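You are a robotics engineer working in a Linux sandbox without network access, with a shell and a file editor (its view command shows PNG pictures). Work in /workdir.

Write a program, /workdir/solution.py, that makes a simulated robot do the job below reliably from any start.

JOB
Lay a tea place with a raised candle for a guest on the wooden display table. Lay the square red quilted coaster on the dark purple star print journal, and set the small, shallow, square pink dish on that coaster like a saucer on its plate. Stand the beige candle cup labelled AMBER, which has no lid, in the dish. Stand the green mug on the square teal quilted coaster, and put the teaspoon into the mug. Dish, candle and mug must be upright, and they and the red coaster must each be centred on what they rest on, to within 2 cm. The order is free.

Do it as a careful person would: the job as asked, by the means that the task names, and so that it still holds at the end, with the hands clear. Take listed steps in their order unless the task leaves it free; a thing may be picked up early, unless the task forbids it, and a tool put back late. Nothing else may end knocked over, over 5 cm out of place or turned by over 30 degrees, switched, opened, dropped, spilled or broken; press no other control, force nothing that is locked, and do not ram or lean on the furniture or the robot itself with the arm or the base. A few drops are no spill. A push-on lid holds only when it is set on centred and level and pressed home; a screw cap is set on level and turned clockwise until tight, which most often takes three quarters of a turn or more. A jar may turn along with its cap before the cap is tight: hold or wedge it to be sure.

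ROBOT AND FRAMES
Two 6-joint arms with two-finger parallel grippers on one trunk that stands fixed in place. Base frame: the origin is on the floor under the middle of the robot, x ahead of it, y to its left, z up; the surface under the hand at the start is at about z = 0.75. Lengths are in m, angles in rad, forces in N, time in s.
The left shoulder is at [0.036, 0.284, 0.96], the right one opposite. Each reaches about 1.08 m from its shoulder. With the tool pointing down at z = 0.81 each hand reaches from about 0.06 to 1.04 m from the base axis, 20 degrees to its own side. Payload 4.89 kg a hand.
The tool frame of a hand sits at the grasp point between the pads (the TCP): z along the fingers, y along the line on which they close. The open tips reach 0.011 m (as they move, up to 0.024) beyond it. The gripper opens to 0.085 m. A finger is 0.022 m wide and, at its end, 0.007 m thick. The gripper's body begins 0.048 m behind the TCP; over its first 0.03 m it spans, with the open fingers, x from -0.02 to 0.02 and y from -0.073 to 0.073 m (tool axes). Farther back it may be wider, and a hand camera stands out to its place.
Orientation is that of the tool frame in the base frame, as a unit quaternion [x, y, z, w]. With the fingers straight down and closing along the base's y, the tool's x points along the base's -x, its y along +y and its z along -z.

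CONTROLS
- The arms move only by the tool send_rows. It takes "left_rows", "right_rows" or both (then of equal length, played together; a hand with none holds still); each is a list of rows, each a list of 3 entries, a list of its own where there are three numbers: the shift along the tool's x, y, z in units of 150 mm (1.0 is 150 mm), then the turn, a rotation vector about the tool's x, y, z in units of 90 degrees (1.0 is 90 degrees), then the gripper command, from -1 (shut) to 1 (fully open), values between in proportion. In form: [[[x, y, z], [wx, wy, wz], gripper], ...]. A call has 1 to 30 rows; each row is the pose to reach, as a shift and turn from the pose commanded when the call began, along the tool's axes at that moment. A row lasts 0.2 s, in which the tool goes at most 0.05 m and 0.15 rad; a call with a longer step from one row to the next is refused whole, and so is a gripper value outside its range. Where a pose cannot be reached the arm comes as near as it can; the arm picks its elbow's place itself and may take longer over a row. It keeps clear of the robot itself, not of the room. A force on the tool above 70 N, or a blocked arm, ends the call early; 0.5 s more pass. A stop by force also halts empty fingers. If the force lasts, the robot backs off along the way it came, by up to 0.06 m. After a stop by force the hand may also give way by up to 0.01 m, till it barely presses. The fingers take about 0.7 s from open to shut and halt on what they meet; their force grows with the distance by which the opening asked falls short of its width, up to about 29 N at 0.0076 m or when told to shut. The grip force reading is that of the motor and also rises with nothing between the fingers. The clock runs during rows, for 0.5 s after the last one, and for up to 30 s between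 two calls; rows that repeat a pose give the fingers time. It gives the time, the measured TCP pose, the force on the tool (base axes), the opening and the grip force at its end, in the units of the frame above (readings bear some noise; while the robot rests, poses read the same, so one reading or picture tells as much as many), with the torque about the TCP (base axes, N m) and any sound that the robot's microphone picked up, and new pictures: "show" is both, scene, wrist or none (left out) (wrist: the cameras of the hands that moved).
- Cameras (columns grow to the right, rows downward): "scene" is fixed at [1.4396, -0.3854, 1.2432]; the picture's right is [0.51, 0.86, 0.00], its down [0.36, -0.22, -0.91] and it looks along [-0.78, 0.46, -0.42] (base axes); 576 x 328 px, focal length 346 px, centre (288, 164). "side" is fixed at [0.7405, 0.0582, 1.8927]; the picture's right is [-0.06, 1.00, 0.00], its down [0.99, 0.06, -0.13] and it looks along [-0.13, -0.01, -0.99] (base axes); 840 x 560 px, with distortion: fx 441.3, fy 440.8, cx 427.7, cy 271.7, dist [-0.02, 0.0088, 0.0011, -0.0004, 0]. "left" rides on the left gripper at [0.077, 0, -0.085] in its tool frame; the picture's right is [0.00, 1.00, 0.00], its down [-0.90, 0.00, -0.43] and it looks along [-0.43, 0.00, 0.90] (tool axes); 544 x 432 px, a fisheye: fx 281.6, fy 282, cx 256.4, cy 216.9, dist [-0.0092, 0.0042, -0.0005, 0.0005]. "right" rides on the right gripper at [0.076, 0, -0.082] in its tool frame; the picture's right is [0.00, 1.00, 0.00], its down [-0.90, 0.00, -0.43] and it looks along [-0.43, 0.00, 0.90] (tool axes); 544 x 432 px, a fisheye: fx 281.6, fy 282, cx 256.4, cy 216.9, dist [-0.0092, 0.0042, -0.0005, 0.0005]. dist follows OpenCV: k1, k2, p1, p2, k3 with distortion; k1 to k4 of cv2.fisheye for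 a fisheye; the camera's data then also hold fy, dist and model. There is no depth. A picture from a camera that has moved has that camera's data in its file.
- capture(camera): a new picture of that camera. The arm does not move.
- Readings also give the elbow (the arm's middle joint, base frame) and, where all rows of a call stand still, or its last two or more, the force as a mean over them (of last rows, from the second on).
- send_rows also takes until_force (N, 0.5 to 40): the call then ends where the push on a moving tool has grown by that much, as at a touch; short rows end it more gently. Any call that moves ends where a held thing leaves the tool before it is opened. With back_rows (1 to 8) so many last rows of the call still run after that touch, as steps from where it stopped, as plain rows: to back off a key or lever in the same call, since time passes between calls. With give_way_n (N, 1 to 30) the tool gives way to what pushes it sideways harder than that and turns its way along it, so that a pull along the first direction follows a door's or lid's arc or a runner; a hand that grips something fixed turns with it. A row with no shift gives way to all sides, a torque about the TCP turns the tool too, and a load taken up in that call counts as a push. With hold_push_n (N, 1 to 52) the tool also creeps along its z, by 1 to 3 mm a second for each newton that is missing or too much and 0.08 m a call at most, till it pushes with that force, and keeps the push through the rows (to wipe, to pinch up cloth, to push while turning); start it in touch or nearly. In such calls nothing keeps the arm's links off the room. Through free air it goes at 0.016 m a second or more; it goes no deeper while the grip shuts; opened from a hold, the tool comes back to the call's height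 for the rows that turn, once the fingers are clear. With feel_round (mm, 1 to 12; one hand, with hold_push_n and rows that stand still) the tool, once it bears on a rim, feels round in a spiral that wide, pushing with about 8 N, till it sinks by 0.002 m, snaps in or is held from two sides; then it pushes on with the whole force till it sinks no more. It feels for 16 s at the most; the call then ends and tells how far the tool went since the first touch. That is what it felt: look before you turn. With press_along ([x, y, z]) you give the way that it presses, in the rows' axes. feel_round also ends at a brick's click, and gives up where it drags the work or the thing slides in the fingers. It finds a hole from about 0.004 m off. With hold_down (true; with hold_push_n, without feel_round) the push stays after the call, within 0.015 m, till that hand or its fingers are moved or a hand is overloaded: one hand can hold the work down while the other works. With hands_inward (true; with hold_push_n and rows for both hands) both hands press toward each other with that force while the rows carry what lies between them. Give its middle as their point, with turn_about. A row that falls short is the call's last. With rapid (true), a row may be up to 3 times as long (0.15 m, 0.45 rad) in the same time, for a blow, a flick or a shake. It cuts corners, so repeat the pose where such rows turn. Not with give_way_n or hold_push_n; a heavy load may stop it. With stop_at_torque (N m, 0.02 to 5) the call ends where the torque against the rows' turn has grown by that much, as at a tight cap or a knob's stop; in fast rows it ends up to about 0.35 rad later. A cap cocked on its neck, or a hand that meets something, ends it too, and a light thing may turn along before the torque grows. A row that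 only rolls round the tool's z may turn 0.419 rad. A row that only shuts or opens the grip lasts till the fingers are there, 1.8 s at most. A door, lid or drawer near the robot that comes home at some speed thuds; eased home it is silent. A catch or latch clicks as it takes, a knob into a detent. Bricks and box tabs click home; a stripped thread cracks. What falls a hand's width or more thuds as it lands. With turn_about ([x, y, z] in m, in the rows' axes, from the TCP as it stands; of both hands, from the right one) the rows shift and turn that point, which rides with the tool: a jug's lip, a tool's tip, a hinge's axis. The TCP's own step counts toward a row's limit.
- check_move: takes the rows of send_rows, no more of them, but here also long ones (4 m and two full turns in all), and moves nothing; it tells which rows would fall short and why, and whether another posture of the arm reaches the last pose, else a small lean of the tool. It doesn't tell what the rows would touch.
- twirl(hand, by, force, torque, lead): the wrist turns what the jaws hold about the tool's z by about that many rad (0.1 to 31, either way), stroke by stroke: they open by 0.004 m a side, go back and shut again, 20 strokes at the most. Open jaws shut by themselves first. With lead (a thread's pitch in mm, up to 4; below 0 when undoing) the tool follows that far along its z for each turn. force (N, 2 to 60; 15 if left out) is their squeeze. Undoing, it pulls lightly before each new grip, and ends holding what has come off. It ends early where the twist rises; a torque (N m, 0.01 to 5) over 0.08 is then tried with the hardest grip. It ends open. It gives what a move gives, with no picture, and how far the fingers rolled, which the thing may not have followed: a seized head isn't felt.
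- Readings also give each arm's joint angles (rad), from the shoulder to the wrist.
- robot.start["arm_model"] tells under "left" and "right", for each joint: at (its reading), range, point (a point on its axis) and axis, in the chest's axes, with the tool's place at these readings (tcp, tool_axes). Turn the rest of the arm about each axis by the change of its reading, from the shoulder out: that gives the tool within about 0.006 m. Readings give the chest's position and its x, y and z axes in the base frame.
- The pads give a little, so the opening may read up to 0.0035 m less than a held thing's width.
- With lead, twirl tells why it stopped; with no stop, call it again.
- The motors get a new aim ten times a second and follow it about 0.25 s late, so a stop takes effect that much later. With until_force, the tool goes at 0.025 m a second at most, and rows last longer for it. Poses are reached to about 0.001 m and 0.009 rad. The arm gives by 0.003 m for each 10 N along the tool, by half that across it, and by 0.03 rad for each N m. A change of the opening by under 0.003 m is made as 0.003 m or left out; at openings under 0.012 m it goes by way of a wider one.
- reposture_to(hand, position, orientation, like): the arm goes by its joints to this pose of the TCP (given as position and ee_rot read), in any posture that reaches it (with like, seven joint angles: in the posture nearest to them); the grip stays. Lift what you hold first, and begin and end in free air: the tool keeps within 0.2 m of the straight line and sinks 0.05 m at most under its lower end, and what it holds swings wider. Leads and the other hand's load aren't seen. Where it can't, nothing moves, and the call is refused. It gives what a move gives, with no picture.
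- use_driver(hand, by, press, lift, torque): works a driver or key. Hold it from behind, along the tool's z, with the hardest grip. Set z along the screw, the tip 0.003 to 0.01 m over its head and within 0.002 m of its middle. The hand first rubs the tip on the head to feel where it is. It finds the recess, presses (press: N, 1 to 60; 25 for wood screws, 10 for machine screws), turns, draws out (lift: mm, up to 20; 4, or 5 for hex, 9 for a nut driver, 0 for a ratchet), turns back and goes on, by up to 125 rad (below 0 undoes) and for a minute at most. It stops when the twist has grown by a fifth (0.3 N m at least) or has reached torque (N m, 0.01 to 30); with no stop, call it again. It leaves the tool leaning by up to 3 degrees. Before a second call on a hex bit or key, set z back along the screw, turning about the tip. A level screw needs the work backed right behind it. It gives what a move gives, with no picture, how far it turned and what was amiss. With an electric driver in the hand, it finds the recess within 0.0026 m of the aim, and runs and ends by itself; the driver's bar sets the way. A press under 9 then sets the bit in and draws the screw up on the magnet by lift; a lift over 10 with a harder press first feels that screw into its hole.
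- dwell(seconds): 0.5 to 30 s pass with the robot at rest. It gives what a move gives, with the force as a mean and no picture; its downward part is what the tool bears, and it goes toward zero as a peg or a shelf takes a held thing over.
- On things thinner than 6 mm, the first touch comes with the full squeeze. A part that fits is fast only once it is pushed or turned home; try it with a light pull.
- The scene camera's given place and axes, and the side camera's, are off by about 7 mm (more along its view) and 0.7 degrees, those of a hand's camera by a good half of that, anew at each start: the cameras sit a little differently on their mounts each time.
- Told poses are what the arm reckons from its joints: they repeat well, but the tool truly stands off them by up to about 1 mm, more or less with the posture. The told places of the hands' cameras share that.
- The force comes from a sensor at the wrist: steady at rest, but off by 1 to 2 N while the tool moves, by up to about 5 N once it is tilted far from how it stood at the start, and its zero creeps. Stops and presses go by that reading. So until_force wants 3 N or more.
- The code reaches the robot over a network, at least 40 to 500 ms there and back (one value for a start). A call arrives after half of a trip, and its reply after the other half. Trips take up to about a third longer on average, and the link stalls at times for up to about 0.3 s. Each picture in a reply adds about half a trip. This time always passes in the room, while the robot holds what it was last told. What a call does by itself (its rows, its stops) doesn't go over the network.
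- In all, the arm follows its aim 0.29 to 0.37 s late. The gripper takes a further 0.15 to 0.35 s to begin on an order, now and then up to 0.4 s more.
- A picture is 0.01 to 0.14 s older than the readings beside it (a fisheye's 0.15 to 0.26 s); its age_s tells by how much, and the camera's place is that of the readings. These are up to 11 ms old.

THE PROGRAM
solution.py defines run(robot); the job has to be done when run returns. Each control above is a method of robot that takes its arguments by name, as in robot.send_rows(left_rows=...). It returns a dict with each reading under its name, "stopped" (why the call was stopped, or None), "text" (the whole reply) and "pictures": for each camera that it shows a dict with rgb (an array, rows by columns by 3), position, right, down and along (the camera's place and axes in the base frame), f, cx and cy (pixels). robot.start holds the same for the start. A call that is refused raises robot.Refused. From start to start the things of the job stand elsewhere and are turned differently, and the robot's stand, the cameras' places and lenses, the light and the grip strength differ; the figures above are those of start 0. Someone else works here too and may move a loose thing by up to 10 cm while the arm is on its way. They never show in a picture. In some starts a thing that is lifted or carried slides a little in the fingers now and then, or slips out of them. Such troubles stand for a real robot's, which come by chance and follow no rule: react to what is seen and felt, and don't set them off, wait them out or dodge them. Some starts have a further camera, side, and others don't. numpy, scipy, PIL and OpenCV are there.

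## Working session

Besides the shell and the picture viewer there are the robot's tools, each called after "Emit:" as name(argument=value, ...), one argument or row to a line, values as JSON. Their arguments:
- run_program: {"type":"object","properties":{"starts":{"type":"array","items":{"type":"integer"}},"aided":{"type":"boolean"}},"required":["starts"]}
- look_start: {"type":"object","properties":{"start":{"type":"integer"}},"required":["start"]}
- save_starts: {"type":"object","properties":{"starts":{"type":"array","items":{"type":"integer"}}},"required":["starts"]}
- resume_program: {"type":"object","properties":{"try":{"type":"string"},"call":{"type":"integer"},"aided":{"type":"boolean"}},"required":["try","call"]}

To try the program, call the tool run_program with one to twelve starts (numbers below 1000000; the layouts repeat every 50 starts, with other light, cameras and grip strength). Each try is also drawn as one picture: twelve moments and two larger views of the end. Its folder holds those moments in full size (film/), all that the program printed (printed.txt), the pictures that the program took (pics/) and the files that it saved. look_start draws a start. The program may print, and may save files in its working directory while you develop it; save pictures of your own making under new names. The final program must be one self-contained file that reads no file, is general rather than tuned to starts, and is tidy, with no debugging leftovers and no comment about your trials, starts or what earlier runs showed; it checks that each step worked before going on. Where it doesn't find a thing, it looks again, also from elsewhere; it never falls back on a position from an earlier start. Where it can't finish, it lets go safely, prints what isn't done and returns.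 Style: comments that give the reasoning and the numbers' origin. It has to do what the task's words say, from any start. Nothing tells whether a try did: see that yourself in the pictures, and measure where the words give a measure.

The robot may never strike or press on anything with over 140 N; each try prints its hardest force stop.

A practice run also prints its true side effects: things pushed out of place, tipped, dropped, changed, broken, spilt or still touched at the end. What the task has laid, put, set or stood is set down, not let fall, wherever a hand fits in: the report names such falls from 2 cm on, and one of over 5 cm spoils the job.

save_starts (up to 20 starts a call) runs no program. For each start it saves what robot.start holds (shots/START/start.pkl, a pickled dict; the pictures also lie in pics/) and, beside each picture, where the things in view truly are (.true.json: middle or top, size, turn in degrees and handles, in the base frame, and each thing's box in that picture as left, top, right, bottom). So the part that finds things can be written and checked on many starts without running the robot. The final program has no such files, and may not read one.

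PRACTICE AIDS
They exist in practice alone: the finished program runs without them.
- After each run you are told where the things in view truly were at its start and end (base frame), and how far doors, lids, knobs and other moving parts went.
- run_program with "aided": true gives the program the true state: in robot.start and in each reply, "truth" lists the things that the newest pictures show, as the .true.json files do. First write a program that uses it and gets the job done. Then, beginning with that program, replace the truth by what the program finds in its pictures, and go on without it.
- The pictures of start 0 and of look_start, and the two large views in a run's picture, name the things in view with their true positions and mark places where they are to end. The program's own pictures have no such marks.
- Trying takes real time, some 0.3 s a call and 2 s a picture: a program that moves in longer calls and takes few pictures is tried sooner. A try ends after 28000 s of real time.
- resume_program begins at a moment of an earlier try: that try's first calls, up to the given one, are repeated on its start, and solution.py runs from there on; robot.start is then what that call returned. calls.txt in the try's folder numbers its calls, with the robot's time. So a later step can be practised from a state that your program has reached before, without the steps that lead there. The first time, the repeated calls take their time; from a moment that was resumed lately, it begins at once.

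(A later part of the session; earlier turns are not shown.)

```bash
cd /workdir; cat src/d_world.py src/e_rig.py
```

```text
# ---------------------------------------------------------------- what is in the way

def clutter_points(pairs):
    """Surface points above the table (x, y, z, area seen), without those that other views refute."""
    clouds, ranges = [], []
    for a, b in pairs:
        points = stereo_points(a, b)
        distance = np.linalg.norm(points - a.frame[:3, 3], axis=-1)
        column, row = np.clip(np.round(a.project(points)), 0, np.array(a.valid.shape[::-1]) - 1).astype(int).T
        image = np.full(a.valid.shape, np.inf, np.float32)
        np.minimum.at(image, (row, column), distance)
        image = cv2.erode(image, np.ones((3, 3)))
        ranges.append(np.where(np.isfinite(image), image, 0).astype(np.float32))
        # Stereo's error grows with the square of the distance: about 1 cm at 0.6 m.
        keep = ((points[:, 2] > TABLE_Z + 0.008 + 0.05 * distance ** 2) & (distance < 0.8)
                & (points[:, :2] > AREA_LOW).all(-1) & (points[:, :2] < AREA_HIGH).all(-1))
        clouds.append(np.column_stack([points, 2 * (np.minimum(distance, 0.5) / a.focal[0]) ** 2])[keep][::2])
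    cloud = np.concatenate(clouds)
    points, backed, refuted = cloud[:, :3], np.zeros(len(cloud)), np.zeros(len(cloud))
    for (a, b), image in zip(pairs, ranges):
        distance = np.linalg.norm(points - a.frame[:3, 3], axis=-1)
        seen, valid = a.at(points, image, cv2.INTER_NEAREST)
        slack = 0.008 + 0.07 * distance ** 2
        backed += valid & (np.abs(seen - distance) < slack)
        refuted += 0.6 * (valid & (seen > distance + 2 * slack))
        for view in (a, b):  # bare wood behind a point shows that nothing is there
            wood, valid = view.at(points, cv2.erode(view.like("wood"), np.ones((3, 3))))
            refuted += 0.6 * (valid & (wood > 0.6))
    return cloud[backed > refuted]


def specks(mask, size):
    """Where a mask has spots of fewer cells than this, counting a seam of one cell round each."""
    spots = ndimage.label(ndimage.binary_dilation(mask))[0]
    return np.bincount(spots.ravel())[spots] < size


class World:
    """The job's things as shapes, all else as a map of distances, and the robot itself."""

    CELL, HEIGHT = 0.005, 0.42

    def __init__(self, arms):
        self.arms, self.things, self.cloud, self.clutter = arms, {}, None, None
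        self.top = None  # a stretch of the table top that is known to bear things
        self.patch = Patch(AREA_LOW, AREA_HIGH, self.CELL)

    def map_clutter(self, cloud):
        """Turn surface points into a map of distances. Whatever lies under a surface is solid."""
        for shape, frame in solids(self.things):
            local = apply(inverse(frame), cloud[:, :3])
            hovering = (shape.plan_distance(local) < 0.006) & (local[:, 2] < shape.height + 0.05)
            cloud = cloud[(shape.distance(frame, cloud[:, :3]) > 0.016) & ~hovering]
        self.cloud, levels = cloud, np.arange(0, self.HEIGHT, self.CELL)
        index = np.round((cloud[:, :3] - (*self.patch.low, TABLE_Z)) / self.CELL).astype(int)
        area = np.zeros(self.patch.shape + levels.shape, np.float32)
        np.add.at(area, tuple(np.minimum(index, np.array(area.shape) - 1).T), cloud[:, 3] / self.CELL ** 2)
        # A true surface fills its cells about once over; stray points are thin or lie beside it.
        near = ndimage.gaussian_filter(area, 0.6)
        solid = (ndimage.uniform_filter(area, 3) > 0.1) & (near > 0.4 * ndimage.maximum_filter(near, 5))
        # Small patches high in the air, with nothing to stand on within 5 cm, are false matches.
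        high = levels > 0.2
        footed = ndimage.maximum_filter(solid[..., (levels > 0.1) & ~high].any(-1), 21)
        solid &= ~(high & (specks(solid[..., high].any(-1), 60) & ~footed)[..., None])
        heights = (solid * levels).max(-1)
        heights = np.maximum(heights, ndimage.grey_closing(heights, 3))
        heights[specks(heights > 0, 24) & (heights < 0.2)] = 0  # and so are lone low ones
        heights[heights > 0.25] = self.HEIGHT  # thin handles and levers may stand on what is tall
        solid = (levels <= heights[..., None]) & (heights[..., None] > 0)
        self.clutter = np.float32(ndimage.distance_transform_edt(~solid) * self.CELL) if solid.any() else None

    def room(self, points, skip=()):
        """Each point's distance to the clutter and to the job's things, up to 0.15 m."""
        room = np.full(points.shape[:-1], 0.15)
        if self.clutter is not None:
            index = (points.reshape(-1, 3) - (*self.patch.low, TABLE_Z)).T / self.CELL
            mapped = ndimage.map_coordinates(self.clutter, index, order=1, mode="nearest").reshape(room.shape)
            room = np.minimum(room, mapped)
        for shape, frame in solids(self.things, skip):
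            near = ((points - frame[:3, 3]) ** 2).sum(-1) < 0.22 ** 2
            room[near] = np.minimum(room[near], shape.distance(frame, points[near]))
        return room

    def over_top(self, frames):
        return self.top.find_simplex(frames[..., :2, 3]) >= 0

    def robot_balls(self, hand, tools, opening):
        """The hand's and then the links' balls (..., n, 4) at these poses, and the reach to spare."""
        joints, spare = self.arms[hand].solve(tools)
        links, link_radii = self.arms[hand].link_balls(joints)
        own = hand_balls(opening)
        middles = np.concatenate([apply(tools, own[:, :3]), links], -2)
        radii = np.broadcast_to(np.concatenate([own[:, 3], link_radii]), middles.shape[:-1])
        return np.concatenate([middles, radii[..., None]], -1), spare

    def clearance(self, hand, tools, opening, other, touching=(), skip=()):
        """The least gap, in m, between an arm and anything else, for a stack of tool poses.

        other holds the other arm's balls. The fingers may come close to the table and to the
        things named in touching; things in skip are left out. A pose out of reach gives -1.
        """
        flat = tools.reshape(-1, 4, 4)
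        result = np.full(len(flat), -1.0)
        reached = np.flatnonzero(self.arms[hand].solve(flat)[1] > 0)
        other = np.broadcast_to(other, tools.shape[:-2] + other.shape[-2:]).reshape((-1,) + other.shape[-2:])
        for some in np.array_split(reached, 1 + len(reached) // 1000):
            if len(some):
                result[some] = self._gaps(hand, flat[some], opening, other[some], touching, skip)
        return result.reshape(tools.shape[:-2])

    def _gaps(self, hand, tools, opening, other, touching, skip):
        balls, spare = self.robot_balls(hand, tools, opening)
        middles, radii = balls[..., :3], balls[0, :, 3]
        finger = radii < 0.01
        room = np.minimum(self.room(middles, (*skip, *touching)), middles[..., 2] - TABLE_Z + 0.03 * finger)
        for name in touching:  # the hand is placed by this thing, so a gap to it is worth three of others
            gap = SHAPES[name].distance(self.things[name], middles[:, ~finger]) - radii[~finger]
            room[:, ~finger] = np.minimum(room[:, ~finger], radii[~finger] + 3 * gap)
        # The robot's own crossbar ends at x = 0.17 m, z = 0.81 m; its mast stands at the origin.
        room = np.minimum(room, np.maximum(middles[..., 0] - 0.17, middles[..., 2] - 0.81))
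        room = np.minimum(room, np.hypot(middles[..., 0], middles[..., 1]) - 0.05)
        gaps = np.minimum((room - radii).min(-1), spare + 0.01)
        # The robot keeps about a centimetre from itself of its own accord, so that is left free.
        # Beyond that, a hand's gap to its own arm is known well, and is also worth three of others.
        in_hand = np.arange(len(radii)) < len(hand_balls(opening))
        long_links = balls[:, ~in_hand][:, :Arm.LONG_LINK_BALLS]
        return np.minimum.reduce([gaps, ball_gap(balls[:, ~finger], other[:, other[0, :, 3] > 0.01]) - 0.01,
                                  3 * (ball_gap(balls[:, in_hand & ~finger], long_links) - 0.01)])


def ball_gap(a, b):
    """The least gap between two sets of balls, for each entry of a stack."""
    square = (a[..., :3] ** 2).sum(-1)[..., None] + (b[..., :3] ** 2).sum(-1)[..., None, :] \
        - 2 * a[..., :3] @ np.swapaxes(b[..., :3], -1, -2)
    return (np.sqrt(np.maximum(square, 0)) - a[..., 3, None] - b[..., None, :, 3]).min((-1, -2))


# ---------------------------------------------------------------- moving the arms

PARK = {hand: pose((0.36, side * 0.45, 1.12), tool_axes(0.0)) for hand, side in zip(HANDS, (1, -1))}
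CAMERA_AT = (0.077, 0.0, -0.085)  # in the tool's frame
STEREO_STEP = 0.06

# Stretches of a way: their poses, the share of the wanted gap that they lack, and their length in rows.
Legs = namedtuple("Legs", "poses lack rows")


class Trouble(Exception):
    """A step did not go as planned; the job looks again and tries anew."""


def steps_along(path, shift, swing):
    """How many rows of this shift and swing it takes to get to each pose of a path."""
    moved = np.linalg.norm(np.diff(path[..., :3, 3], axis=-2), axis=-1)
    turned = np.linalg.norm(turn_vector(path[..., 1:, :3, :3] @ np.swapaxes(path[..., :-1, :3, :3], -1, -2)), axis=-1)
    steps = np.cumsum(np.maximum(moved / shift, turned / swing), -1)
    return np.concatenate([np.zeros_like(steps[..., :1]), steps], -1)


def rows_along(paths, speed, settle):
    """The poses, one a row, that lead the hands along their paths in step and then stand still."""
    shift, swing = 0.2 * speed, min(0.125, 0.03 + 0.5 * speed)  # a row lasts 0.2 s
    steps = np.cumsum(np.max([np.diff(steps_along(p, shift, swing), prepend=0) for p in paths.values()], 0))
    # Rows grow and shrink at the ends of a quick move, so that nothing is jerked.
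    ramp = [0.35, 0.7] if speed > 0.04 and steps[-1] > 2.5 else []
    sizes = np.array(ramp + [1.0] * max(1, math.ceil(steps[-1] - 2 * sum(ramp))) + ramp[::-1])
    places = np.interp(np.cumsum(sizes) / sizes.sum() * steps[-1], steps, np.arange(len(steps)))
    places = np.append(places[:-1], [len(steps) - 1.0] * (1 + settle))
    legs = np.minimum(places.astype(int), len(steps) - 2)
    return {hand: np.array([between(path[leg], path[leg + 1], [place - leg])[0] for leg, place in zip(legs, places)])
            for hand, path in paths.items()}


def margins(path, ends, end_gaps, full):
    """The gap wanted along a path: the full margin, and less next to an end that is tighter."""
    away = np.linalg.norm(path[..., None, :3, 3] - ends[:, :3, 3], axis=-1)
    return np.minimum((np.maximum(end_gaps - 0.3 * np.abs(end_gaps), -0.03) + 0.15 * away).min(-1), full)


class Rig:
    """The robot, commanded by poses in the base frame."""

    def __init__(self, robot):
        self.robot, self.reading = robot, robot.start
        self.world = World({hand: Arm(hand, robot.start) for hand in HANDS})
        self.mounts = {hand: np.eye(4) for hand in HANDS}
        self.asked = {hand: OPEN for hand in HANDS}
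        self.random = np.random.default_rng(0)

    def tool(self, hand):
        return pose(self.reading[hand + "_position"], Rotation.from_quat(self.reading[hand + "_ee_rot"]).as_matrix())

    def opening(self, hand):
        return float(np.clip(self.reading[hand + "_width"], 0, OPEN))

    def balls(self, hand):
        return self.world.robot_balls(hand, self.tool(hand), self.opening(hand))[0]

    def view(self, hand):
        links = self.balls(hand)[len(hand_balls(OPEN)):][:Arm.LONG_LINK_BALLS]
        return View(hand, self.robot.capture(camera=hand)["pictures"][hand], self.tool(hand), self.opening(hand),
                    np.concatenate([links, self.balls(OTHER[hand])]), self.mounts)

    def clearance(self, hand, tools, opening=None, **exceptions):
        opening = self.opening(hand) if opening is None else opening
        return self.world.clearance(hand, tools, opening, self.balls(OTHER[hand]), **exceptions)

    def send(self, rows, origins=None, **options):
        """Send each hand's poses as one call, counted from the origins if given. Returns why it stopped."""
        call = {}
        for hand, poses in rows.items():
            local = inverse(origins[hand] if origins else self.tool(hand)) @ poses
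            grip = float(np.clip(2 * self.asked[hand] / OPEN - 1, -1, 1))
            call[hand + "_rows"] = [[shift, swing, grip] for shift, swing in zip(
                (local[:, :3, 3] / 0.15).tolist(), (turn_vector(local[:, :3, :3]) / (np.pi / 2)).tolist())]
        try:
            self.reading = self.robot.send_rows(**call, **options)
        except self.robot.Refused as refusal:
            raise Trouble(f"a move was refused: {refusal}") from refusal
        return self.reading["stopped"]

    def play(self, paths, speed=0.2, settle=2, **options):
        """Lead the hands through their lists of poses, in step. Returns why it stopped, or None."""
        rows = rows_along({hand: np.concatenate([self.tool(hand)[None], np.reshape(path, (-1, 4, 4))])
                           for hand, path in paths.items()}, speed, settle)
        count = len(next(iter(rows.values())))
        for some in np.array_split(np.arange(count), math.ceil(count / 30)):
            stopped = self.send({hand: poses[some] for hand, poses in rows.items()}, **options)
            if stopped:
                return stopped
        return None

    def move(self, paths, **options):
        """Like play, for moves that nothing should stop."""
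        stopped = self.play(paths, **options)
        if stopped:
            raise Trouble(stopped.split(";")[0])
        for hand, path in paths.items():
            if np.linalg.norm(self.tool(hand)[:3, 3] - np.reshape(path, (-1, 4, 4))[-1, :3, 3]) > 0.012:
                raise Trouble(f"the {hand} hand fell short of its goal")

    def grip(self, openings):
        """Open or shut the jaws where they stand; a row that only grips waits for the fingers."""
        self.asked.update(openings)
        self.send({hand: self.tool(hand)[None] for hand in openings})

    def free_way(self, hand, start, goal):
        """A clear way for the empty hand, straight in joint space between up to two stops; or None."""
        arm, ends = self.world.arms[hand], np.array([start, goal])
        (first, last), end_gaps = arm.solve(ends)[0], self.clearance(hand, ends)

        def legs(a, b, count=20):
            poses = arm.skeleton(a[..., None, :] + np.linspace(0, 1, count)[:, None] * (b - a)[..., None, :])[1]
            wanted = margins(poses, ends, end_gaps, 0.03)
            lack = ((wanted - self.clearance(hand, poses)) / np.maximum(wanted, 0.008)).max(-1)
            return Legs(poses[..., 1:, :, :], np.maximum(lack, 0), steps_along(poses, 0.04, 0.125)[..., -1])

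        best, lack, _ = legs(first, last, 49)
        for count, few, spread in ((30, 4, 1.0), (200, 12, 1.6)):
            if lack == 0:
                break
            # The stops lie back from the straight way, beside it and above it.
            on_way = arm.skeleton(first + self.random.uniform(0, 1, (count, 1)) * (last - first))[1]
            stops = arm.solve(shifted(on_way, spread * self.random.uniform((-0.2, -0.12, -0.02), (0.04, 0.12, 0.18), (count, 3))))[0]
            out, back = legs(first, stops), legs(stops, last)
            i, j = [np.argsort(a.lack + 0.02 * b.lack + 3e-5 * (a.rows + b.rows))[:few] for a, b in ((out, back), (back, out))]
            across = legs(stops[i, None], stops[j])
            lacks = np.maximum(across.lack, np.maximum(out.lack[i, None], back.lack[j]))
            m, n = divmod(np.argmin(lacks + 0.001 * (out.rows[i, None] + across.rows + back.rows[j])), few)
            if lacks[m, n] < lack:
                best, lack = np.concatenate([out.poses[i[m]], across.poses[m, n], back.poses[j[n]]]), lacks[m, n]
        # Half of the 3 cm margin still covers the map's errors, if there is no better way.
        return np.concatenate([best[:-1], goal[None]]) if lack < 0.5 else None

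    def way_out(self, hand, tool):
        """The straight way that best leads from a tight spot into the open."""
        directions = unit(self.random.normal((-0.6, 0.0, 0.8), 0.6, (80, 1, 3)))
        lines = shifted(tool, directions * np.linspace(0.015, 0.15, 10)[:, None])
        gaps = np.minimum(self.clearance(hand, lines), 0.04)
        return lines[np.argmax(3 * gaps.min(-1) + gaps.mean(-1))]

    def route(self, hand, goal):
        """The poses that lead the empty hand to a goal."""
        path = self.free_way(hand, self.tool(hand), goal)
        if path is not None:
            return path
        leave, arrive = self.way_out(hand, self.tool(hand)), self.way_out(hand, goal)
        path = self.free_way(hand, leave[-1], arrive[-1])
        tightest = min(self.clearance(hand, np.array([self.tool(hand), goal])).min(), 0) - 0.004
        if path is None or self.clearance(hand, arrive).min() < tightest:
            raise Trouble(f"the {hand} hand has no clear way")
        if self.clearance(hand, leave).min() < tightest:  # it got in there, so it feels its way out
            self.move({hand: leave}, speed=0.025, until_force=8)
            leave = leave[:0]
        return np.concatenate([leave, path, arrive[::-1], goal[None]])

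    def park(self, hands=HANDS):
        for hand in sorted(hands, key=lambda h: -self.tool(h)[2, 3]):  # the higher one has the freer way
            if np.abs(self.tool(hand) - PARK[hand]).max() > 0.02:
                self.move({hand: self.route(hand, PARK[hand])})

    def viewpoint(self, hand, target, azimuth, distance=0.32):
        """A free pose from which a hand sees the target, from about that side; or None."""
        off, tilt, scale = grid(np.radians([0, -20, 20, -45, 45, -80, 80, -120, 120, 180]),
                                np.radians([0, 15, 30, 45]), (0.85, 1.0, 1.2, 1.45))
        axes = tool_axes(azimuth + off, tilt)
        # The picture is free of fingers 17 degrees from the tool's z, toward their side.
        sight = axes @ (-math.sin(0.3), 0, math.cos(0.3)) * distance * scale[:, None]
        tools = pose(target - sight - axes @ CAMERA_AT, axes)
        gap = np.minimum(*[self.clearance(hand, tools @ pose((0, side * STEREO_STEP / 2, 0))) for side in (-1, 1)])
        line = target - unit(sight)[:, None] * np.arange(0.1, 0.26, 0.03)[:, None]
        free = self.world.room(line).min(-1)
        score = np.minimum(gap, 0.05) + np.minimum(free, 0.02) - 0.012 * np.abs(off) - 0.006 * tilt - 0.03 * np.abs(scale - 1)
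        score[gap < 0.015] = -1
        return tools[np.argmax(score)] if score.max() > -1 else None
```

```bash
cd /workdir; cat src/f_plan.py
```

```text
# ---------------------------------------------------------------- choosing grips and ways

AMPLE, TOO_TIGHT = 0.025, -0.003  # gaps; the balls and the map's 5 mm cells are a little fatter than life
HOVER = 0.07  # empty hands come and go on a straight line from this far above, and look from there

# holds: for each hand a stack of tool poses in the thing's frame; opening: the jaws' on the way in
# and out; width: what lies between them; cost: for each pose, how much clearance it is worth less.
Grips = namedtuple("Grips", "holds opening width cost")
# The frames in which a thing may end, their costs, and the thing that they are on, if any.
Goals = namedtuple("Goals", "frames cost support")


@dataclass
class Plan:
    """One of the grips and one of the goals, and the least gap of the arms where they take hold."""

    name: str
    holds: dict
    opening: float
    width: float
    goal: np.ndarray
    support: str
    gap: float

    def tools(self, frames, lift=0.0):
        return {hand: withdrawn(frames @ hold, lift) for hand, hold in self.holds.items()}


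def finger_drop(width, tilt):
    """How far below the TCP the lowest corner of a leaning finger is; a pad is 22 mm wide."""
    return fingertip(width) * np.cos(tilt) + 0.011 * np.sin(tilt)


def grips_for(name, by_tips=False):
    """The ways to hold a thing. Leaning hands and shallow grips reach farther, at a cost.

    The very tips of the fingers hold a round thing up to 9 mm short of its middle: well enough to
    fetch it, but not to set it into the dish.
    """
    quarter = np.arange(4) * np.pi / 2
    if name == "red":
        # The coaster is stiff and wider than the jaws, so it is clamped between both hands: each
        # sets the sides of its two fingers against an edge, with its camera on the outside.
        holds = {hand: pose(-0.081 * heading(quarter + half) + (fingertip(0.03) + 0.001) * UP, tool_axes(quarter + half))
                 for hand, half in zip(HANDS, (0, np.pi))}
        return [Grips(holds, 0.03, 0.162, np.zeros(4))]  # its 0.14 m and half a finger on each side
    # Each way: the TCP ahead of the thing's middle, beside it and over its foot; opening; width; cost.
    if name == "spoon":
        # The handle's end lies flat on the table, where the tips would ride over it; 27 mm from the
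        # middle it is 6 mm up, and there go the pads' rear corners. The hand leans toward the bowl, so
        # as to clear the mug's rim in the end; one that has no room to lean holds farther back instead.
        # The handle is 8 mm wide, or 2.5 mm if it rolls over.
        azimuth, tilt, flip = grid([0], np.radians([0, 10, 20, 28, 36]), (0, 1))
        ahead = 0.011 * np.cos(tilt) - fingertip(0.008) * np.sin(tilt) - np.interp(tilt, (0, 0.35), (0.046, 0.027))
        ways = [(ahead, 0, finger_drop(0.008, tilt) + 0.001, 0.026, 0.006, 0.03 * np.abs(tilt - 0.5))]
    elif name == "dish":  # across it, with 2.5 mm of play a side, or by one wall
        azimuth, tilt, flip, back = grid(quarter, np.radians([0, 15, 30, 38, 44, 50, 55]), (0, 1), (0.008, 0.025))
        ways = [(-back * np.sin(tilt) ** 0.5, 0, finger_drop(0.08, tilt) + 0.003, OPEN, 0.08, 0.2 * back)]
        ways += [(-back * np.sin(tilt) ** 0.5, wall, finger_drop(0.004, tilt) + SEAT["dish"] + 0.003, 0.024, 0.004,
                  0.003 + 0.2 * back) for wall in (-0.038, 0.038)]
    else:  # round things across, near the top, where they hang steady and the palm is free
        step, tilts, backs = (3, range(46, 74, 3), (0.02, 0.026, 0.032)) if by_tips else \
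            (6, (0, 15, 30, 40, 48, 55, 61, 67, 73), (0, 0.009))
        azimuth, tilt, flip, back = grid(np.radians(np.arange(0, 360, step)), np.radians(tilts), (0, 1), backs)
        ways = [(-back * np.sin(tilt), 0, SHAPES[name].height - 0.02 + 0.006 * np.sin(tilt), OPEN,
                 2 * SHAPES[name].corner - 0.002 * by_tips, 0.5 * back)]
    found = []
    for ahead, aside, height, opening, width, cost in ways:
        place = np.reshape(ahead, (-1, 1)) * heading(azimuth) + aside * heading(azimuth + np.pi / 2) + height[:, None] * UP
        holds = pose(place, tool_axes(azimuth, tilt, flip))
        some = np.unique(holds.round(5) + 0.0, axis=0, return_index=True)[1]
        found += [Grips({hand: holds[some]}, opening, width, (cost + 0.008 * tilt)[some]) for hand in HANDS]
    return found


def goals_for(name, things):
    """Where the job wants a thing."""
    support, yaw = SUPPORT[name], np.radians(np.arange(0, 360, 15.0))
    frames = things[support] @ pose(SEAT[support] * UP, yaw_turn(yaw))
    squared = name in ("red", "dish")  # these look right with their edges along those beneath
    cost = 0.002 * squared * (np.abs(wrap(yaw, np.pi / 2)) > 0.01)
    if name == "mug":  # its middle is 19 mm from its axis if the handle counts; this suits both
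        frames = frames @ pose((-0.008, 0, 0))
        if "spoon" in things:  # the handle should leave room for taking the spoon
            cost += 0.2 * np.maximum(0.13 - apart(frames @ HANDLE_AT, things["spoon"] @ pose((-0.055, 0, 0))), 0)
    if name == "spoon":  # steeper than it will lean, so that the fingers are 10 mm off the rim
        frames = spoon_in(things["mug"], yaw, 73)
    return Goals(frames, cost, support)


def with_parts(name):
    return (name, "handle") if name == "mug" else (name,)


def skin_of(name):
    handle = [apply(HANDLE_AT, HANDLE.skin()[::2])] if name == "mug" else []
    return np.concatenate([SHAPES[name].skin()] + handle)


def free_places(world, name, shun=(), toward=(0.0, 0.0)):
    """Bare spots of the table for a thing: near its place plus toward, and away from the things in shun."""
    here = levelled(world.things[name], TABLE_Z)
    x, y = grid(*[np.linspace(-0.24, 0.24, 33)] * 2)
    frames = shifted(here, np.stack([x, y, 0 * x], -1))
    free = world.room(apply(frames, skin_of(name)), with_parts(name)).min(-1) > 0.008
    cost = 0.3 * np.hypot(x - toward[0], y - toward[1])
    cost += sum(np.maximum(0.24 - apart(frames, world.things[other]), 0) for other in shun)
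    some = [k for k in np.argsort(cost) if free[k] and (world.over_top(frames[k]) or x[k] == y[k] == 0)][:60]
    return Goals(frames[some], cost[some], None)


def hold_clearance(world, frames, holds, opening, lift=0.0, **exceptions):
    """The least gap of the arms that hold a thing in these frames; an idle arm is parked."""
    tools = {hand: withdrawn(frames @ hold, lift) for hand, hold in holds.items()}
    return np.min([world.clearance(hand, tools[hand], opening, world.robot_balls(
        OTHER[hand], tools.get(OTHER[hand], PARK[OTHER[hand]]), opening)[0], **exceptions) for hand in holds], 0)


def hover_clearance(world, frames, holds, opening, **exceptions):
    """The same for the empty hands' whole way down to there."""
    return np.min([hold_clearance(world, frames, holds, opening, lift, **exceptions)
                   for lift in (0.0, HOVER / 2, HOVER)], 0)


def room_to_take(world, name, grips):
    return hover_clearance(world, world.things[name], grips.holds, grips.opening, touching=(name,))


def carry_route(world, plan, least):
    """Frames for carrying a thing from above where it is to above its goal; or None.

    It stays low, so it has little way to fall if it slips out; but one held in the fingers has
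    26 mm of air under it, so it still passes over things after sliding a little. The arms' gaps
    may fall short of their margins down to least.
    """
    start, skin, skip = world.things[plan.name], skin_of(plan.name), with_parts(plan.name)
    under = tuple(filter(None, [plan.support]))
    share = np.linspace(0, 1, 25)
    straight = between(start, plan.goal, share)
    straight = shifted(straight, (TABLE_Z - apply(straight, skin)[..., 2].min(-1))[:, None] * UP)
    # Margins of 12 mm for the thing and 15 mm for the arms, or what there is at the ends.
    ends = np.array([start, plan.goal])
    beside = world.room(apply(ends, skin) + 0.03 * UP, skip + under).min(-1)
    margin = margins(straight, straight[[0, -1]], np.maximum(beside, 0), 0.012)
    wanted = margins(straight, straight[[0, -1]], hold_clearance(
        world, ends, plan.holds, plan.opening, skip=skip, touching=under), 0.015)
    air = 0.0 if plan.name == "red" else 0.014
    lifts = np.concatenate([np.arange(0.0125, 0.07, 0.0055), np.arange(0.07, 0.2, 0.015)])
    best, best_score = None, -np.inf
    # The same few bows and S-bends are tried each time, so a way that was planned is found again.
    bulges = np.random.default_rng(0).normal(0, 1, (14, 2, 3)) * [[0.06, 0.06, 0], [0.03, 0.03, 0]]
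    for bulge in (np.zeros((2, 3)), *bulges, *-bulges):
        frames = shifted(straight, np.sin(np.pi * share[:, None] * [1, 2]) @ bulge)
        free = world.room(apply(frames, skin) + lifts[:, None, None, None] * UP, skip).min(-1) > margin
        if not free[-1].all():
            continue
        need = air + ndimage.maximum_filter1d(lifts[np.argmax(free, 0)], 3)
        paths = shifted(frames, np.maximum(need, np.array([0.0, 0.04, 0.06, 0.1, 0.15])[:, None])[..., None] * UP)
        gaps = hold_clearance(world, paths, plan.holds, plan.opening, skip=skip, touching=under)
        slack, heights = np.minimum((gaps - wanted).min(-1), 0), paths[..., 2, 3] - straight[:, 2, 3]
        score = 6 * slack - heights.mean(-1) - 0.5 * heights.max(-1) - 0.07 * np.abs(bulge).sum()
        score[slack < least] = -np.inf
        if score.max() > best_score:
            best, best_score = paths[np.argmax(score)], score.max()
    return best


def next_stage(world, name, frames):
    """How many frames of a route to go before the next check.

    A vessel that slides down onto the table is dragged along unfelt, so its stage ends where it would
    meet another thing, or after 4 cm. The clamp is kept to short stages, in which it stays level.
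    """
    path = np.concatenate([world.things[name][None], frames])
    steps = steps_along(path, 0.05, 0.35) if name == "red" else steps_along(path, 0.14, 1.5)
    if SHAPES[name].vessel:
        foot = apply(path, skin_of(name)) * (1, 1, 0) + TABLE_Z * UP
        free = np.append(world.room(foot, with_parts(name)).min(-1)[:-1] > 0.003, False)
        steps /= np.clip(steps[np.argmin(free)], 0.3, 1.0)
    return max(1, int((steps[1:] <= 1).sum()))


def rate_goals(world, name, holds, opening, goals):
    """For holds (n, 1) and goals (m): the room there, and a cost that counts the joints' turning, too."""
    under = tuple(filter(None, [goals.support]))
    room = hover_clearance(world, goals.frames, holds, opening, touching=under, skip=with_parts(name))
    beside = world.room(apply(goals.frames, skin_of(name)) + 0.025 * UP, with_parts(name) + under).min(-1)
    turning = sum(np.abs(world.arms[hand].solve(goals.frames @ hold)[0]
                         - world.arms[hand].solve(world.things[name] @ hold)[0]).max(-1) for hand, hold in holds.items())
    return np.where(beside > 0.002, room, -1), goals.cost + 0.002 * turning + np.maximum(0.02 - beside, 0)


def plan_move(world, name, goals, random, daring, by_tips=False):
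    """The grip and the goal with the most room at both ends and a clear way between; or None.

    After failures, daring lets chance add to the worth of a grip, so that others are tried too; and
    it allows tighter gaps, since the map has no hollows under things that are wider at the top.
    """
    options, least = [], TOO_TIGHT - daring / 2
    for grips in grips_for(name, by_tips) if len(goals.frames) else ():
        pick = room_to_take(world, name, grips)
        worth = random.uniform(0, 0.001 + daring, len(pick)) - grips.cost
        some = [k for k in np.argsort(-np.minimum(pick, AMPLE) - worth)[:24] if pick[k] > least]
        if not some:
            continue
        holds = {hand: hold[some, None] for hand, hold in grips.holds.items()}
        place, cost = rate_goals(world, name, holds, grips.opening, goals)
        gap, wider = np.minimum(pick[some, None], place), np.maximum(pick[some, None], place)
        score = np.minimum(gap, AMPLE) + 0.1 * np.minimum(wider, AMPLE) + worth[some, None] - cost
        for k, goal in enumerate(np.argmax(np.where(gap > least, score, -np.inf), 1)):
            if gap[k, goal] > least:
                options.append((score[k, goal], Plan(name, {hand: hold[k, 0] for hand, hold in holds.items()}, grips.opening,
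                                                     grips.width, goals.frames[goal], goals.support, pick[some[k]])))
    for _, plan in sorted(options, key=lambda option: -option[0])[:8]:
        if carry_route(world, plan, 1.5 * TOO_TIGHT) is not None:
            return plan
    return None


def redirect(world, plan, goals):
    """Give the plan of a thing in hand the goal that suits its grip best."""
    if len(goals.frames):
        room, cost = rate_goals(world, plan.name, plan.holds, plan.opening, goals)
        best = np.argmax(np.where(room > TOO_TIGHT, np.minimum(room, AMPLE) - cost, -np.inf))
        if room[best] > TOO_TIGHT:
            plan.goal, plan.support = goals.frames[best], goals.support
            return
    raise Trouble("there is no room to set it down")


def plan_slide(world):
    """A short slide that gives the hands more room beside the red coaster; or None."""
    start, (grips,) = world.things["red"], grips_for("red")
    x, y = grid(*[np.arange(-12, 13) * 0.01] * 2)
    goals = shifted(start, np.stack([x, y, 0 * x], -1))
    edge = apply(between(start, goals, np.linspace(0, 1, 7)), SHAPES["red"].outline(40, 0.003)[0])
    on_journal = SHAPES["journal"].distance(world.things["journal"], edge[0, 0]).min() < -0.002
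    rim = world.room(edge, ("red", "journal") if on_journal else ("red",))
    # It must push nothing, and not go toward the table's edge at the robot's side.
    free = (rim.min((-1, -2)) >= min(rim[0, 0].min(), 0.01) - 0.002) & ((x >= 0) | world.over_top(goals))
    goals, effort = goals[free], 0.05 * np.hypot(x, y)[free]
    room = hover_clearance(world, goals[:, None], grips.holds, grips.opening, skip=("red",)).max(-1)
    best = np.argmax(np.minimum(room, 0.018) - effort)
    if effort[best] < 1e-6:
        return None
    # Both fingertips press on its top, well apart, so that it goes straight with them.
    holds = pose((fingertip(0.07) + SHAPES["red"].height) * UP, tool_axes(np.radians(np.arange(0, 360, 30.0))))
    way = between(start, goals[best], np.linspace(0, 1, 5))[:, None]
    gaps = {hand: hover_clearance(world, way, {hand: holds}, 0.07, skip=("red", "journal")).min(0) for hand in HANDS}
    hand = max(HANDS, key=lambda h: gaps[h].max())
    if gaps[hand].max() < 0:
        return None
    return Plan("red", {hand: holds[np.argmax(gaps[hand])]}, 0.07, 0.07, goals[best], None, room[best])
```

```bash
cd /workdir; sed -n 1,280p src/g_job.py
```

```text
# ---------------------------------------------------------------- keeping track of the things

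class Watcher(Rig):
    """The robot with its eyes open: it finds the things and notices when one has been moved."""

    # Where the survey looks from near by, as (hand, x, y, toward which side in degrees): the middle
    # of the table from four sides, which pins down the cameras' mounts, its sides and its far half.
    STATIONS = (("left", 0.53, 0.08, -90), ("left", 0.52, 0.3, 90), ("left", 0.5, 0.12, 130), ("left", 0.86, 0.04, -25),
                ("right", 0.53, 0.02, 100), ("right", 0.52, -0.28, -90), ("right", 0.5, 0.0, -60), ("right", 0.9, 0.06, 20))
    ASIDE = pose((0, -STEREO_STEP / 2, 0))

    def __init__(self, robot):
        super().__init__(robot)
        self.things = self.world.things
        self.unsure = {}  # for each thing that wants a closer look, the frames in which it may be instead

    def note(self, name, frame, views):
        self.things[name] = facing_handle(frame, views) if name == "mug" else frame

    def stereo(self, hands):
        """For each hand a pair of views, from where it is and from a step beside that."""
        first = [self.view(hand) for hand in hands]
        self.move({hand: self.tool(hand) @ pose((0, STEREO_STEP, 0)) for hand in hands}, settle=3)
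        return [(view, self.view(view.hand)) for view in first]

    def face(self, hand, target, azimuth, distance=0.3):
        """Bring a hand to where it sees the target from about that side. Returns whether it got there."""
        tool = self.viewpoint(hand, target, math.radians(azimuth), distance)
        if tool is not None:
            with suppress(Trouble):
                self.move({hand: self.route(hand, tool @ self.ASIDE)}, settle=3)
                return True
        return False

    def survey(self):
        """Calibrate the cameras, find the things and map what else stands on the table."""
        pairs = []
        # Nothing may be known of the table yet, so the first looks are from the height at which
        # the hands start: one straight down and one ahead, at what is tall.
        for place, azimuth, tilt in (((0.45, 0.28, 1.1), 0, 0), ((0.5, 0.3, 1.19), -10, 55)):
            self.move({hand: pose(np.multiply(place, (1, side, 1)), tool_axes(*np.radians([side * azimuth, tilt]))) @ self.ASIDE
                       for hand, side in zip(HANDS, (1, -1))}, settle=3)
            pairs += self.stereo(HANDS)
        self.world.map_clutter(clutter_points(pairs))
        self.move(PARK)
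        for hand, x, y, azimuth in self.STATIONS:
            self.park([OTHER[hand]])
            # A survey that is repeated looks from somewhat elsewhere.
            stray = self.random.uniform(-1, 1, 3) * (0.05, 0.05, 30) * bool(self.things)
            if self.face(hand, np.array([x + stray[0], y + stray[1], TABLE_Z]), azimuth + stray[2], 0.34):
                pairs += self.stereo([hand])
        views = [view for pair in pairs for view in pair]
        calibrate(views, self.mounts)
        for name in ("mug", "candle", "dish", "journal", "teal", "red", "spoon"):  # tall ones hide low ones
            self.locate(name, views[::2])
        self.world.map_clutter(clutter_points(pairs))

    def locate(self, name, views):
        """Look for a thing all over the table."""
        fits = search(name, views, self.things)
        if name in self.things:
            fits.append(refind(name, self.things[name], views, self.things))
        fits = sorted((found for found in fits if found.match > 0.25), key=lambda found: -found.match)
        if fits and fits[0].match > SURE_MATCH and fits[0].blur < 0.001:
            self.note(name, fits[0].frame, views)
        else:
            self.unsure[name] = [found.frame for found in fits[:3]]

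    def inspect(self, name):
        """Look for a thing from near by and from several sides, wherever it may be."""
        places = ([self.things[name]] if name in self.things else []) + self.unsure.pop(name)
        if name == "spoon" and "mug" in self.things:  # it may be in the mug, or have fallen beside it
            places += [spoon_in(self.things["mug"], 0.0, 62), levelled(self.things["mug"], TABLE_Z)]
        best, best_views = Fit(None, 0.0, 0.0, 0.0), None
        for frame in places:
            near, far = HANDS if frame[1, 3] > 0 else HANDS[::-1]
            inward, views = -1 if near == "left" else 1, []
            for hand, azimuth in ((near, 60), (near, -40), (far, -60), (near, 150)):
                if best.match > SURE_MATCH:
                    break
                self.park([OTHER[hand]])
                if self.face(hand, frame[:3, 3] + SHAPES[name].height / 2 * UP, inward * azimuth):
                    views.append(self.view(hand))
                    if len(views) < 2:  # one picture leaves the distance open
                        continue
                    found = refind(name, frame, views, self.things)
                    # Much of a thing may be covered by now, so a weak match confirms its known place.
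                    known = name in SEAT and name in self.things and apart(found.frame, self.things[name]) < 0.005
                    if found.match > max(best.match, 0.3 if known else FAIR_MATCH) and found.blur < 0.003:
                        best, best_views = found, list(views)
        if best_views:
            self.note(name, best.frame, best_views)
            self.watch(best_views, name)
            self.world.map_clutter(self.world.cloud)
        else:
            self.things.pop(name, None)

    def watch(self, views, skip=None):
        """Check the things against new pictures. Returns their fits, and the names of those that moved."""
        fits, moved = {}, []
        for name in [name for name in SHAPES if name in self.things and name != skip]:
            found = fits[name] = refind(name, self.things[name], views, self.things)
            if found.match > SURE_MATCH and moved_by(name, found.frame, self.things[name]) > 0.005 + 3 * found.blur:
                self.unsure[name] = [self.things[name]]
                self.note(name, found.frame, views)
                moved.append(name)
        return fits, moved

    def follow(self, name, hands):
        """Look at a thing with these hands. Returns whether it, and all else, is where it was taken to be."""
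        fits, moved = self.watch([self.view(hand) for hand in hands])
        if name and name not in moved and fits[name].blur < 0.004:
            if fits[name].match < FAIR_MATCH:
                self.unsure[name] = []
                return False
            self.things[name] = fits[name].frame
        return not moved


# ---------------------------------------------------------------- handling them

# The clamp's force is far above the 2 N by which the readings waver, and the coaster is stiff.
CLAMP = dict(hold_push_n=16, hands_inward=True)


class Handler(Watcher):
    """The steps of moving a thing. Each one acts, checks, and raises Trouble if the check fails."""

    def rise(self, hands, by, speed):
        self.move({hand: shifted(self.tool(hand), by * UP) for hand in hands}, speed=speed)

    def lower(self, tools, beyond=0.0, speed=0.01):
        """Go down gently to these poses, or beyond. Returns how far above them a touch came, or None."""
        touched = self.play({hand: shifted(tool, -beyond * UP) for hand, tool in tools.items()}, speed=speed, until_force=4)
        return np.mean([self.tool(hand)[2, 3] - tool[2, 3] for hand, tool in tools.items()]) if touched else None

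    def approach(self, plan):
        """Bring the hands over the thing, and see that all still stands as it did in the plan."""
        self.park()
        self.grip({hand: plan.opening for hand in plan.holds})
        for hand, tool in plan.tools(self.things[plan.name], HOVER).items():
            path = self.route(hand, tool)
            # Before the fingers come down to the height of the mug, they look what is below.
            high = max(np.flatnonzero(path[:, 2, 3] > TABLE_Z + 0.135), default=0) + 1
            self.move({hand: path[:high]})
            if high < len(path):
                if not self.follow(None, [hand]):
                    raise Trouble("something has been moved")
                self.move({hand: path[high:]})
        if not self.follow(plan.name, plan.holds):
            raise Trouble("something has been moved")

    def pick(self, plan):
        """Take a thing with one hand."""
        frame, (hand,) = self.things[plan.name], plan.holds
        tool = plan.tools(frame)[hand]
        tips = tool[2, 3] - finger_drop(plan.opening, math.acos(min(1.0, -tool[2, 2])))
        above = frame[2, 3] + SHAPES[plan.name].height + 0.008 - tips
        self.move({hand: withdrawn(tool, above)}, speed=0.1)
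        # The spoon's handle is so low that the table is felt first.
        touch = self.lower({hand: tool}, beyond=0.005 if plan.name == "spoon" else 0.0)
        if touch is not None:
            if touch > 0.003:
                raise Trouble("a finger met something on its way down")
            self.rise([hand], 0.0015, 0.02)
        self.grip({hand: 0.0})
        self.check_width(plan)
        plan.holds[hand] = inverse(frame) @ self.tool(hand)

    def clamp(self, plan):
        """Take the red coaster between both hands."""
        frame = self.things["red"]

        def spread(by, lift):
            return {hand: tool @ pose((by, 0, 0)) for hand, tool in plan.tools(frame, lift).items()}

        play = float(np.clip(plan.gap / 2, 0.004, 0.007))
        self.move(spread(play, 0.024), speed=0.1)
        touch = self.lower(spread(play, -0.001), beyond=0.006)
        if touch is None and frame[2, 3] > TABLE_Z + 0.01:
            touch = 0.0  # it overhangs the journal, and the fingers are in the air
        if touch is None or touch > 0.003:
            raise Trouble("the fingers did not come down beside it")
        self.move(spread(play, touch), speed=0.02, settle=1)
        self.move(spread(0.0005, touch), speed=0.02)
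        self.play({hand: self.tool(hand) for hand in HANDS}, settle=10, **CLAMP)
        self.check_width(plan)
        plan.holds = {hand: shifted(hold, touch * UP) for hand, hold in plan.holds.items()}
        self.things["red"] = self.held_frame(plan)

    def width(self, plan):
        if len(plan.holds) == 2:
            return apart(self.tool("left"), self.tool("right"))
        return self.opening(*plan.holds)

    def check_width(self, plan):
        if not -min(0.005, 0.7 * plan.width) < self.width(plan) - plan.width < 0.005:
            raise Trouble("it is not in the fingers")

    def held_frame(self, plan):
        frames = [self.tool(hand) @ inverse(hold) for hand, hold in plan.holds.items()]
        if len(frames) == 1:
            return frames[0]
        middle = (self.tool("left") + self.tool("right"))[:3, 3] / 2
        height = middle[2] - plan.holds["left"][2, 3]
        return pose((*middle[:2], height), yaw_turn(yaw_of(frames[0] + frames[1])))

    def check_seat(self, plan, view):
        """See whether a vessel has slid in the fingers, and if so take note of how it sits now."""
        slide = slid_by(plan.name, self.held_frame(plan), view)
        if slide < 0.003:
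            return False
        self.things[plan.name] = shifted(self.held_frame(plan), -slide * UP)
        hold = plan.holds[view.hand] = inverse(self.things[plan.name]) @ view.tool
        bite = SHAPES[plan.name].height - hold[2, 3] + finger_drop(plan.width, math.acos(min(1.0, -hold[2, 2])))
        if bite < 0.009:  # one more such slide and it would be out
            raise Trouble("it has slid too far in the fingers")
        return True

    def shift(self, plan, frames, speed):
        """Move the held thing through these frames."""
        try:
            if len(plan.holds) == 2:
                self.bear(plan, frames)
            else:
                self.move(plan.tools(frames), speed=speed)
        finally:
            self.things[plan.name] = self.held_frame(plan)
        self.check_width(plan)

    def bear(self, plan, frames):
        """Move the clamped coaster, slowly, since the pressing hands follow it only so fast.

        The rows are counted along level axes at the coaster's middle, not along the hands' own,
        which yield to the clamp; and they take out most of any difference in the hands' heights.
        """
        now = self.held_frame(plan)
        frames = np.concatenate([now[None], np.reshape(frames, (-1, 4, 4))])
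        paths = {}
        for hand, hold in plan.holds.items():
            sag = now[2, 3] + hold[2, 3] - self.tool(hand)[2, 3]
            paths[hand] = shifted(frames @ pose(axes=hold[:3, :3]), np.linspace(0, 0.7 * sag, len(frames))[:, None] * UP)
        origins = {hand: path[0] for hand, path in paths.items()}
        middle = (now[:3, 3] - self.tool("right")[:3, 3]) @ origins["right"][:3, :3]
        stopped = self.send(rows_along(paths, 0.025, 1), origins, turn_about=middle.tolist(), **CLAMP)
        if stopped:
            raise Trouble(stopped.split(";")[0])

    def check_support(self, plan, views):
        """Make sure of what the load is to rest on. Returns the names of the things that have moved.

        The load hides much of it, so an idle hand looks too: from afar, and in doubt from near by.
        """
        support, idle = plan.support, [hand for hand in HANDS if hand not in plan.holds]
        fits, moved = self.watch(views + [self.view(hand) for hand in idle], plan.name)
        for hand in idle:
            if support not in moved and (fits[support].match < FAIR_MATCH or fits[support].blur > 0.003):
                if self.face(hand, self.things[support][:3, 3], -60 if hand == "left" else 60, 0.36):
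                    fits, more = self.watch(views + [self.view(hand)], plan.name)
                    moved += more
                self.park([hand])
        found = fits[support]
        if found.match < 0.3 and found.blur < 0.004:
            self.unsure[support] = []
            raise Trouble(f"the {SHAPES[support].label} is not where it was")
        if found.match > SURE_MATCH and found.blur < 0.002 and support not in moved:
            plan.goal = found.frame @ inverse(self.things[support]) @ plan.goal
            self.things[support] = found.frame
        return moved

    def review(self, plan, arrived):
        """Look at the load and at what is around it. Returns whether its way must be planned anew."""
        views = [self.view(hand) for hand in plan.holds]
        slid = SHAPES[plan.name].vessel and self.check_seat(plan, views[0])
        moved = self.check_support(plan, views) if arrived and plan.support else self.watch(views, plan.name)[1]
        if moved and plan.support:
            redirect(self.world, plan, goals_for(plan.name, self.things))
        return slid or bool(moved)
```

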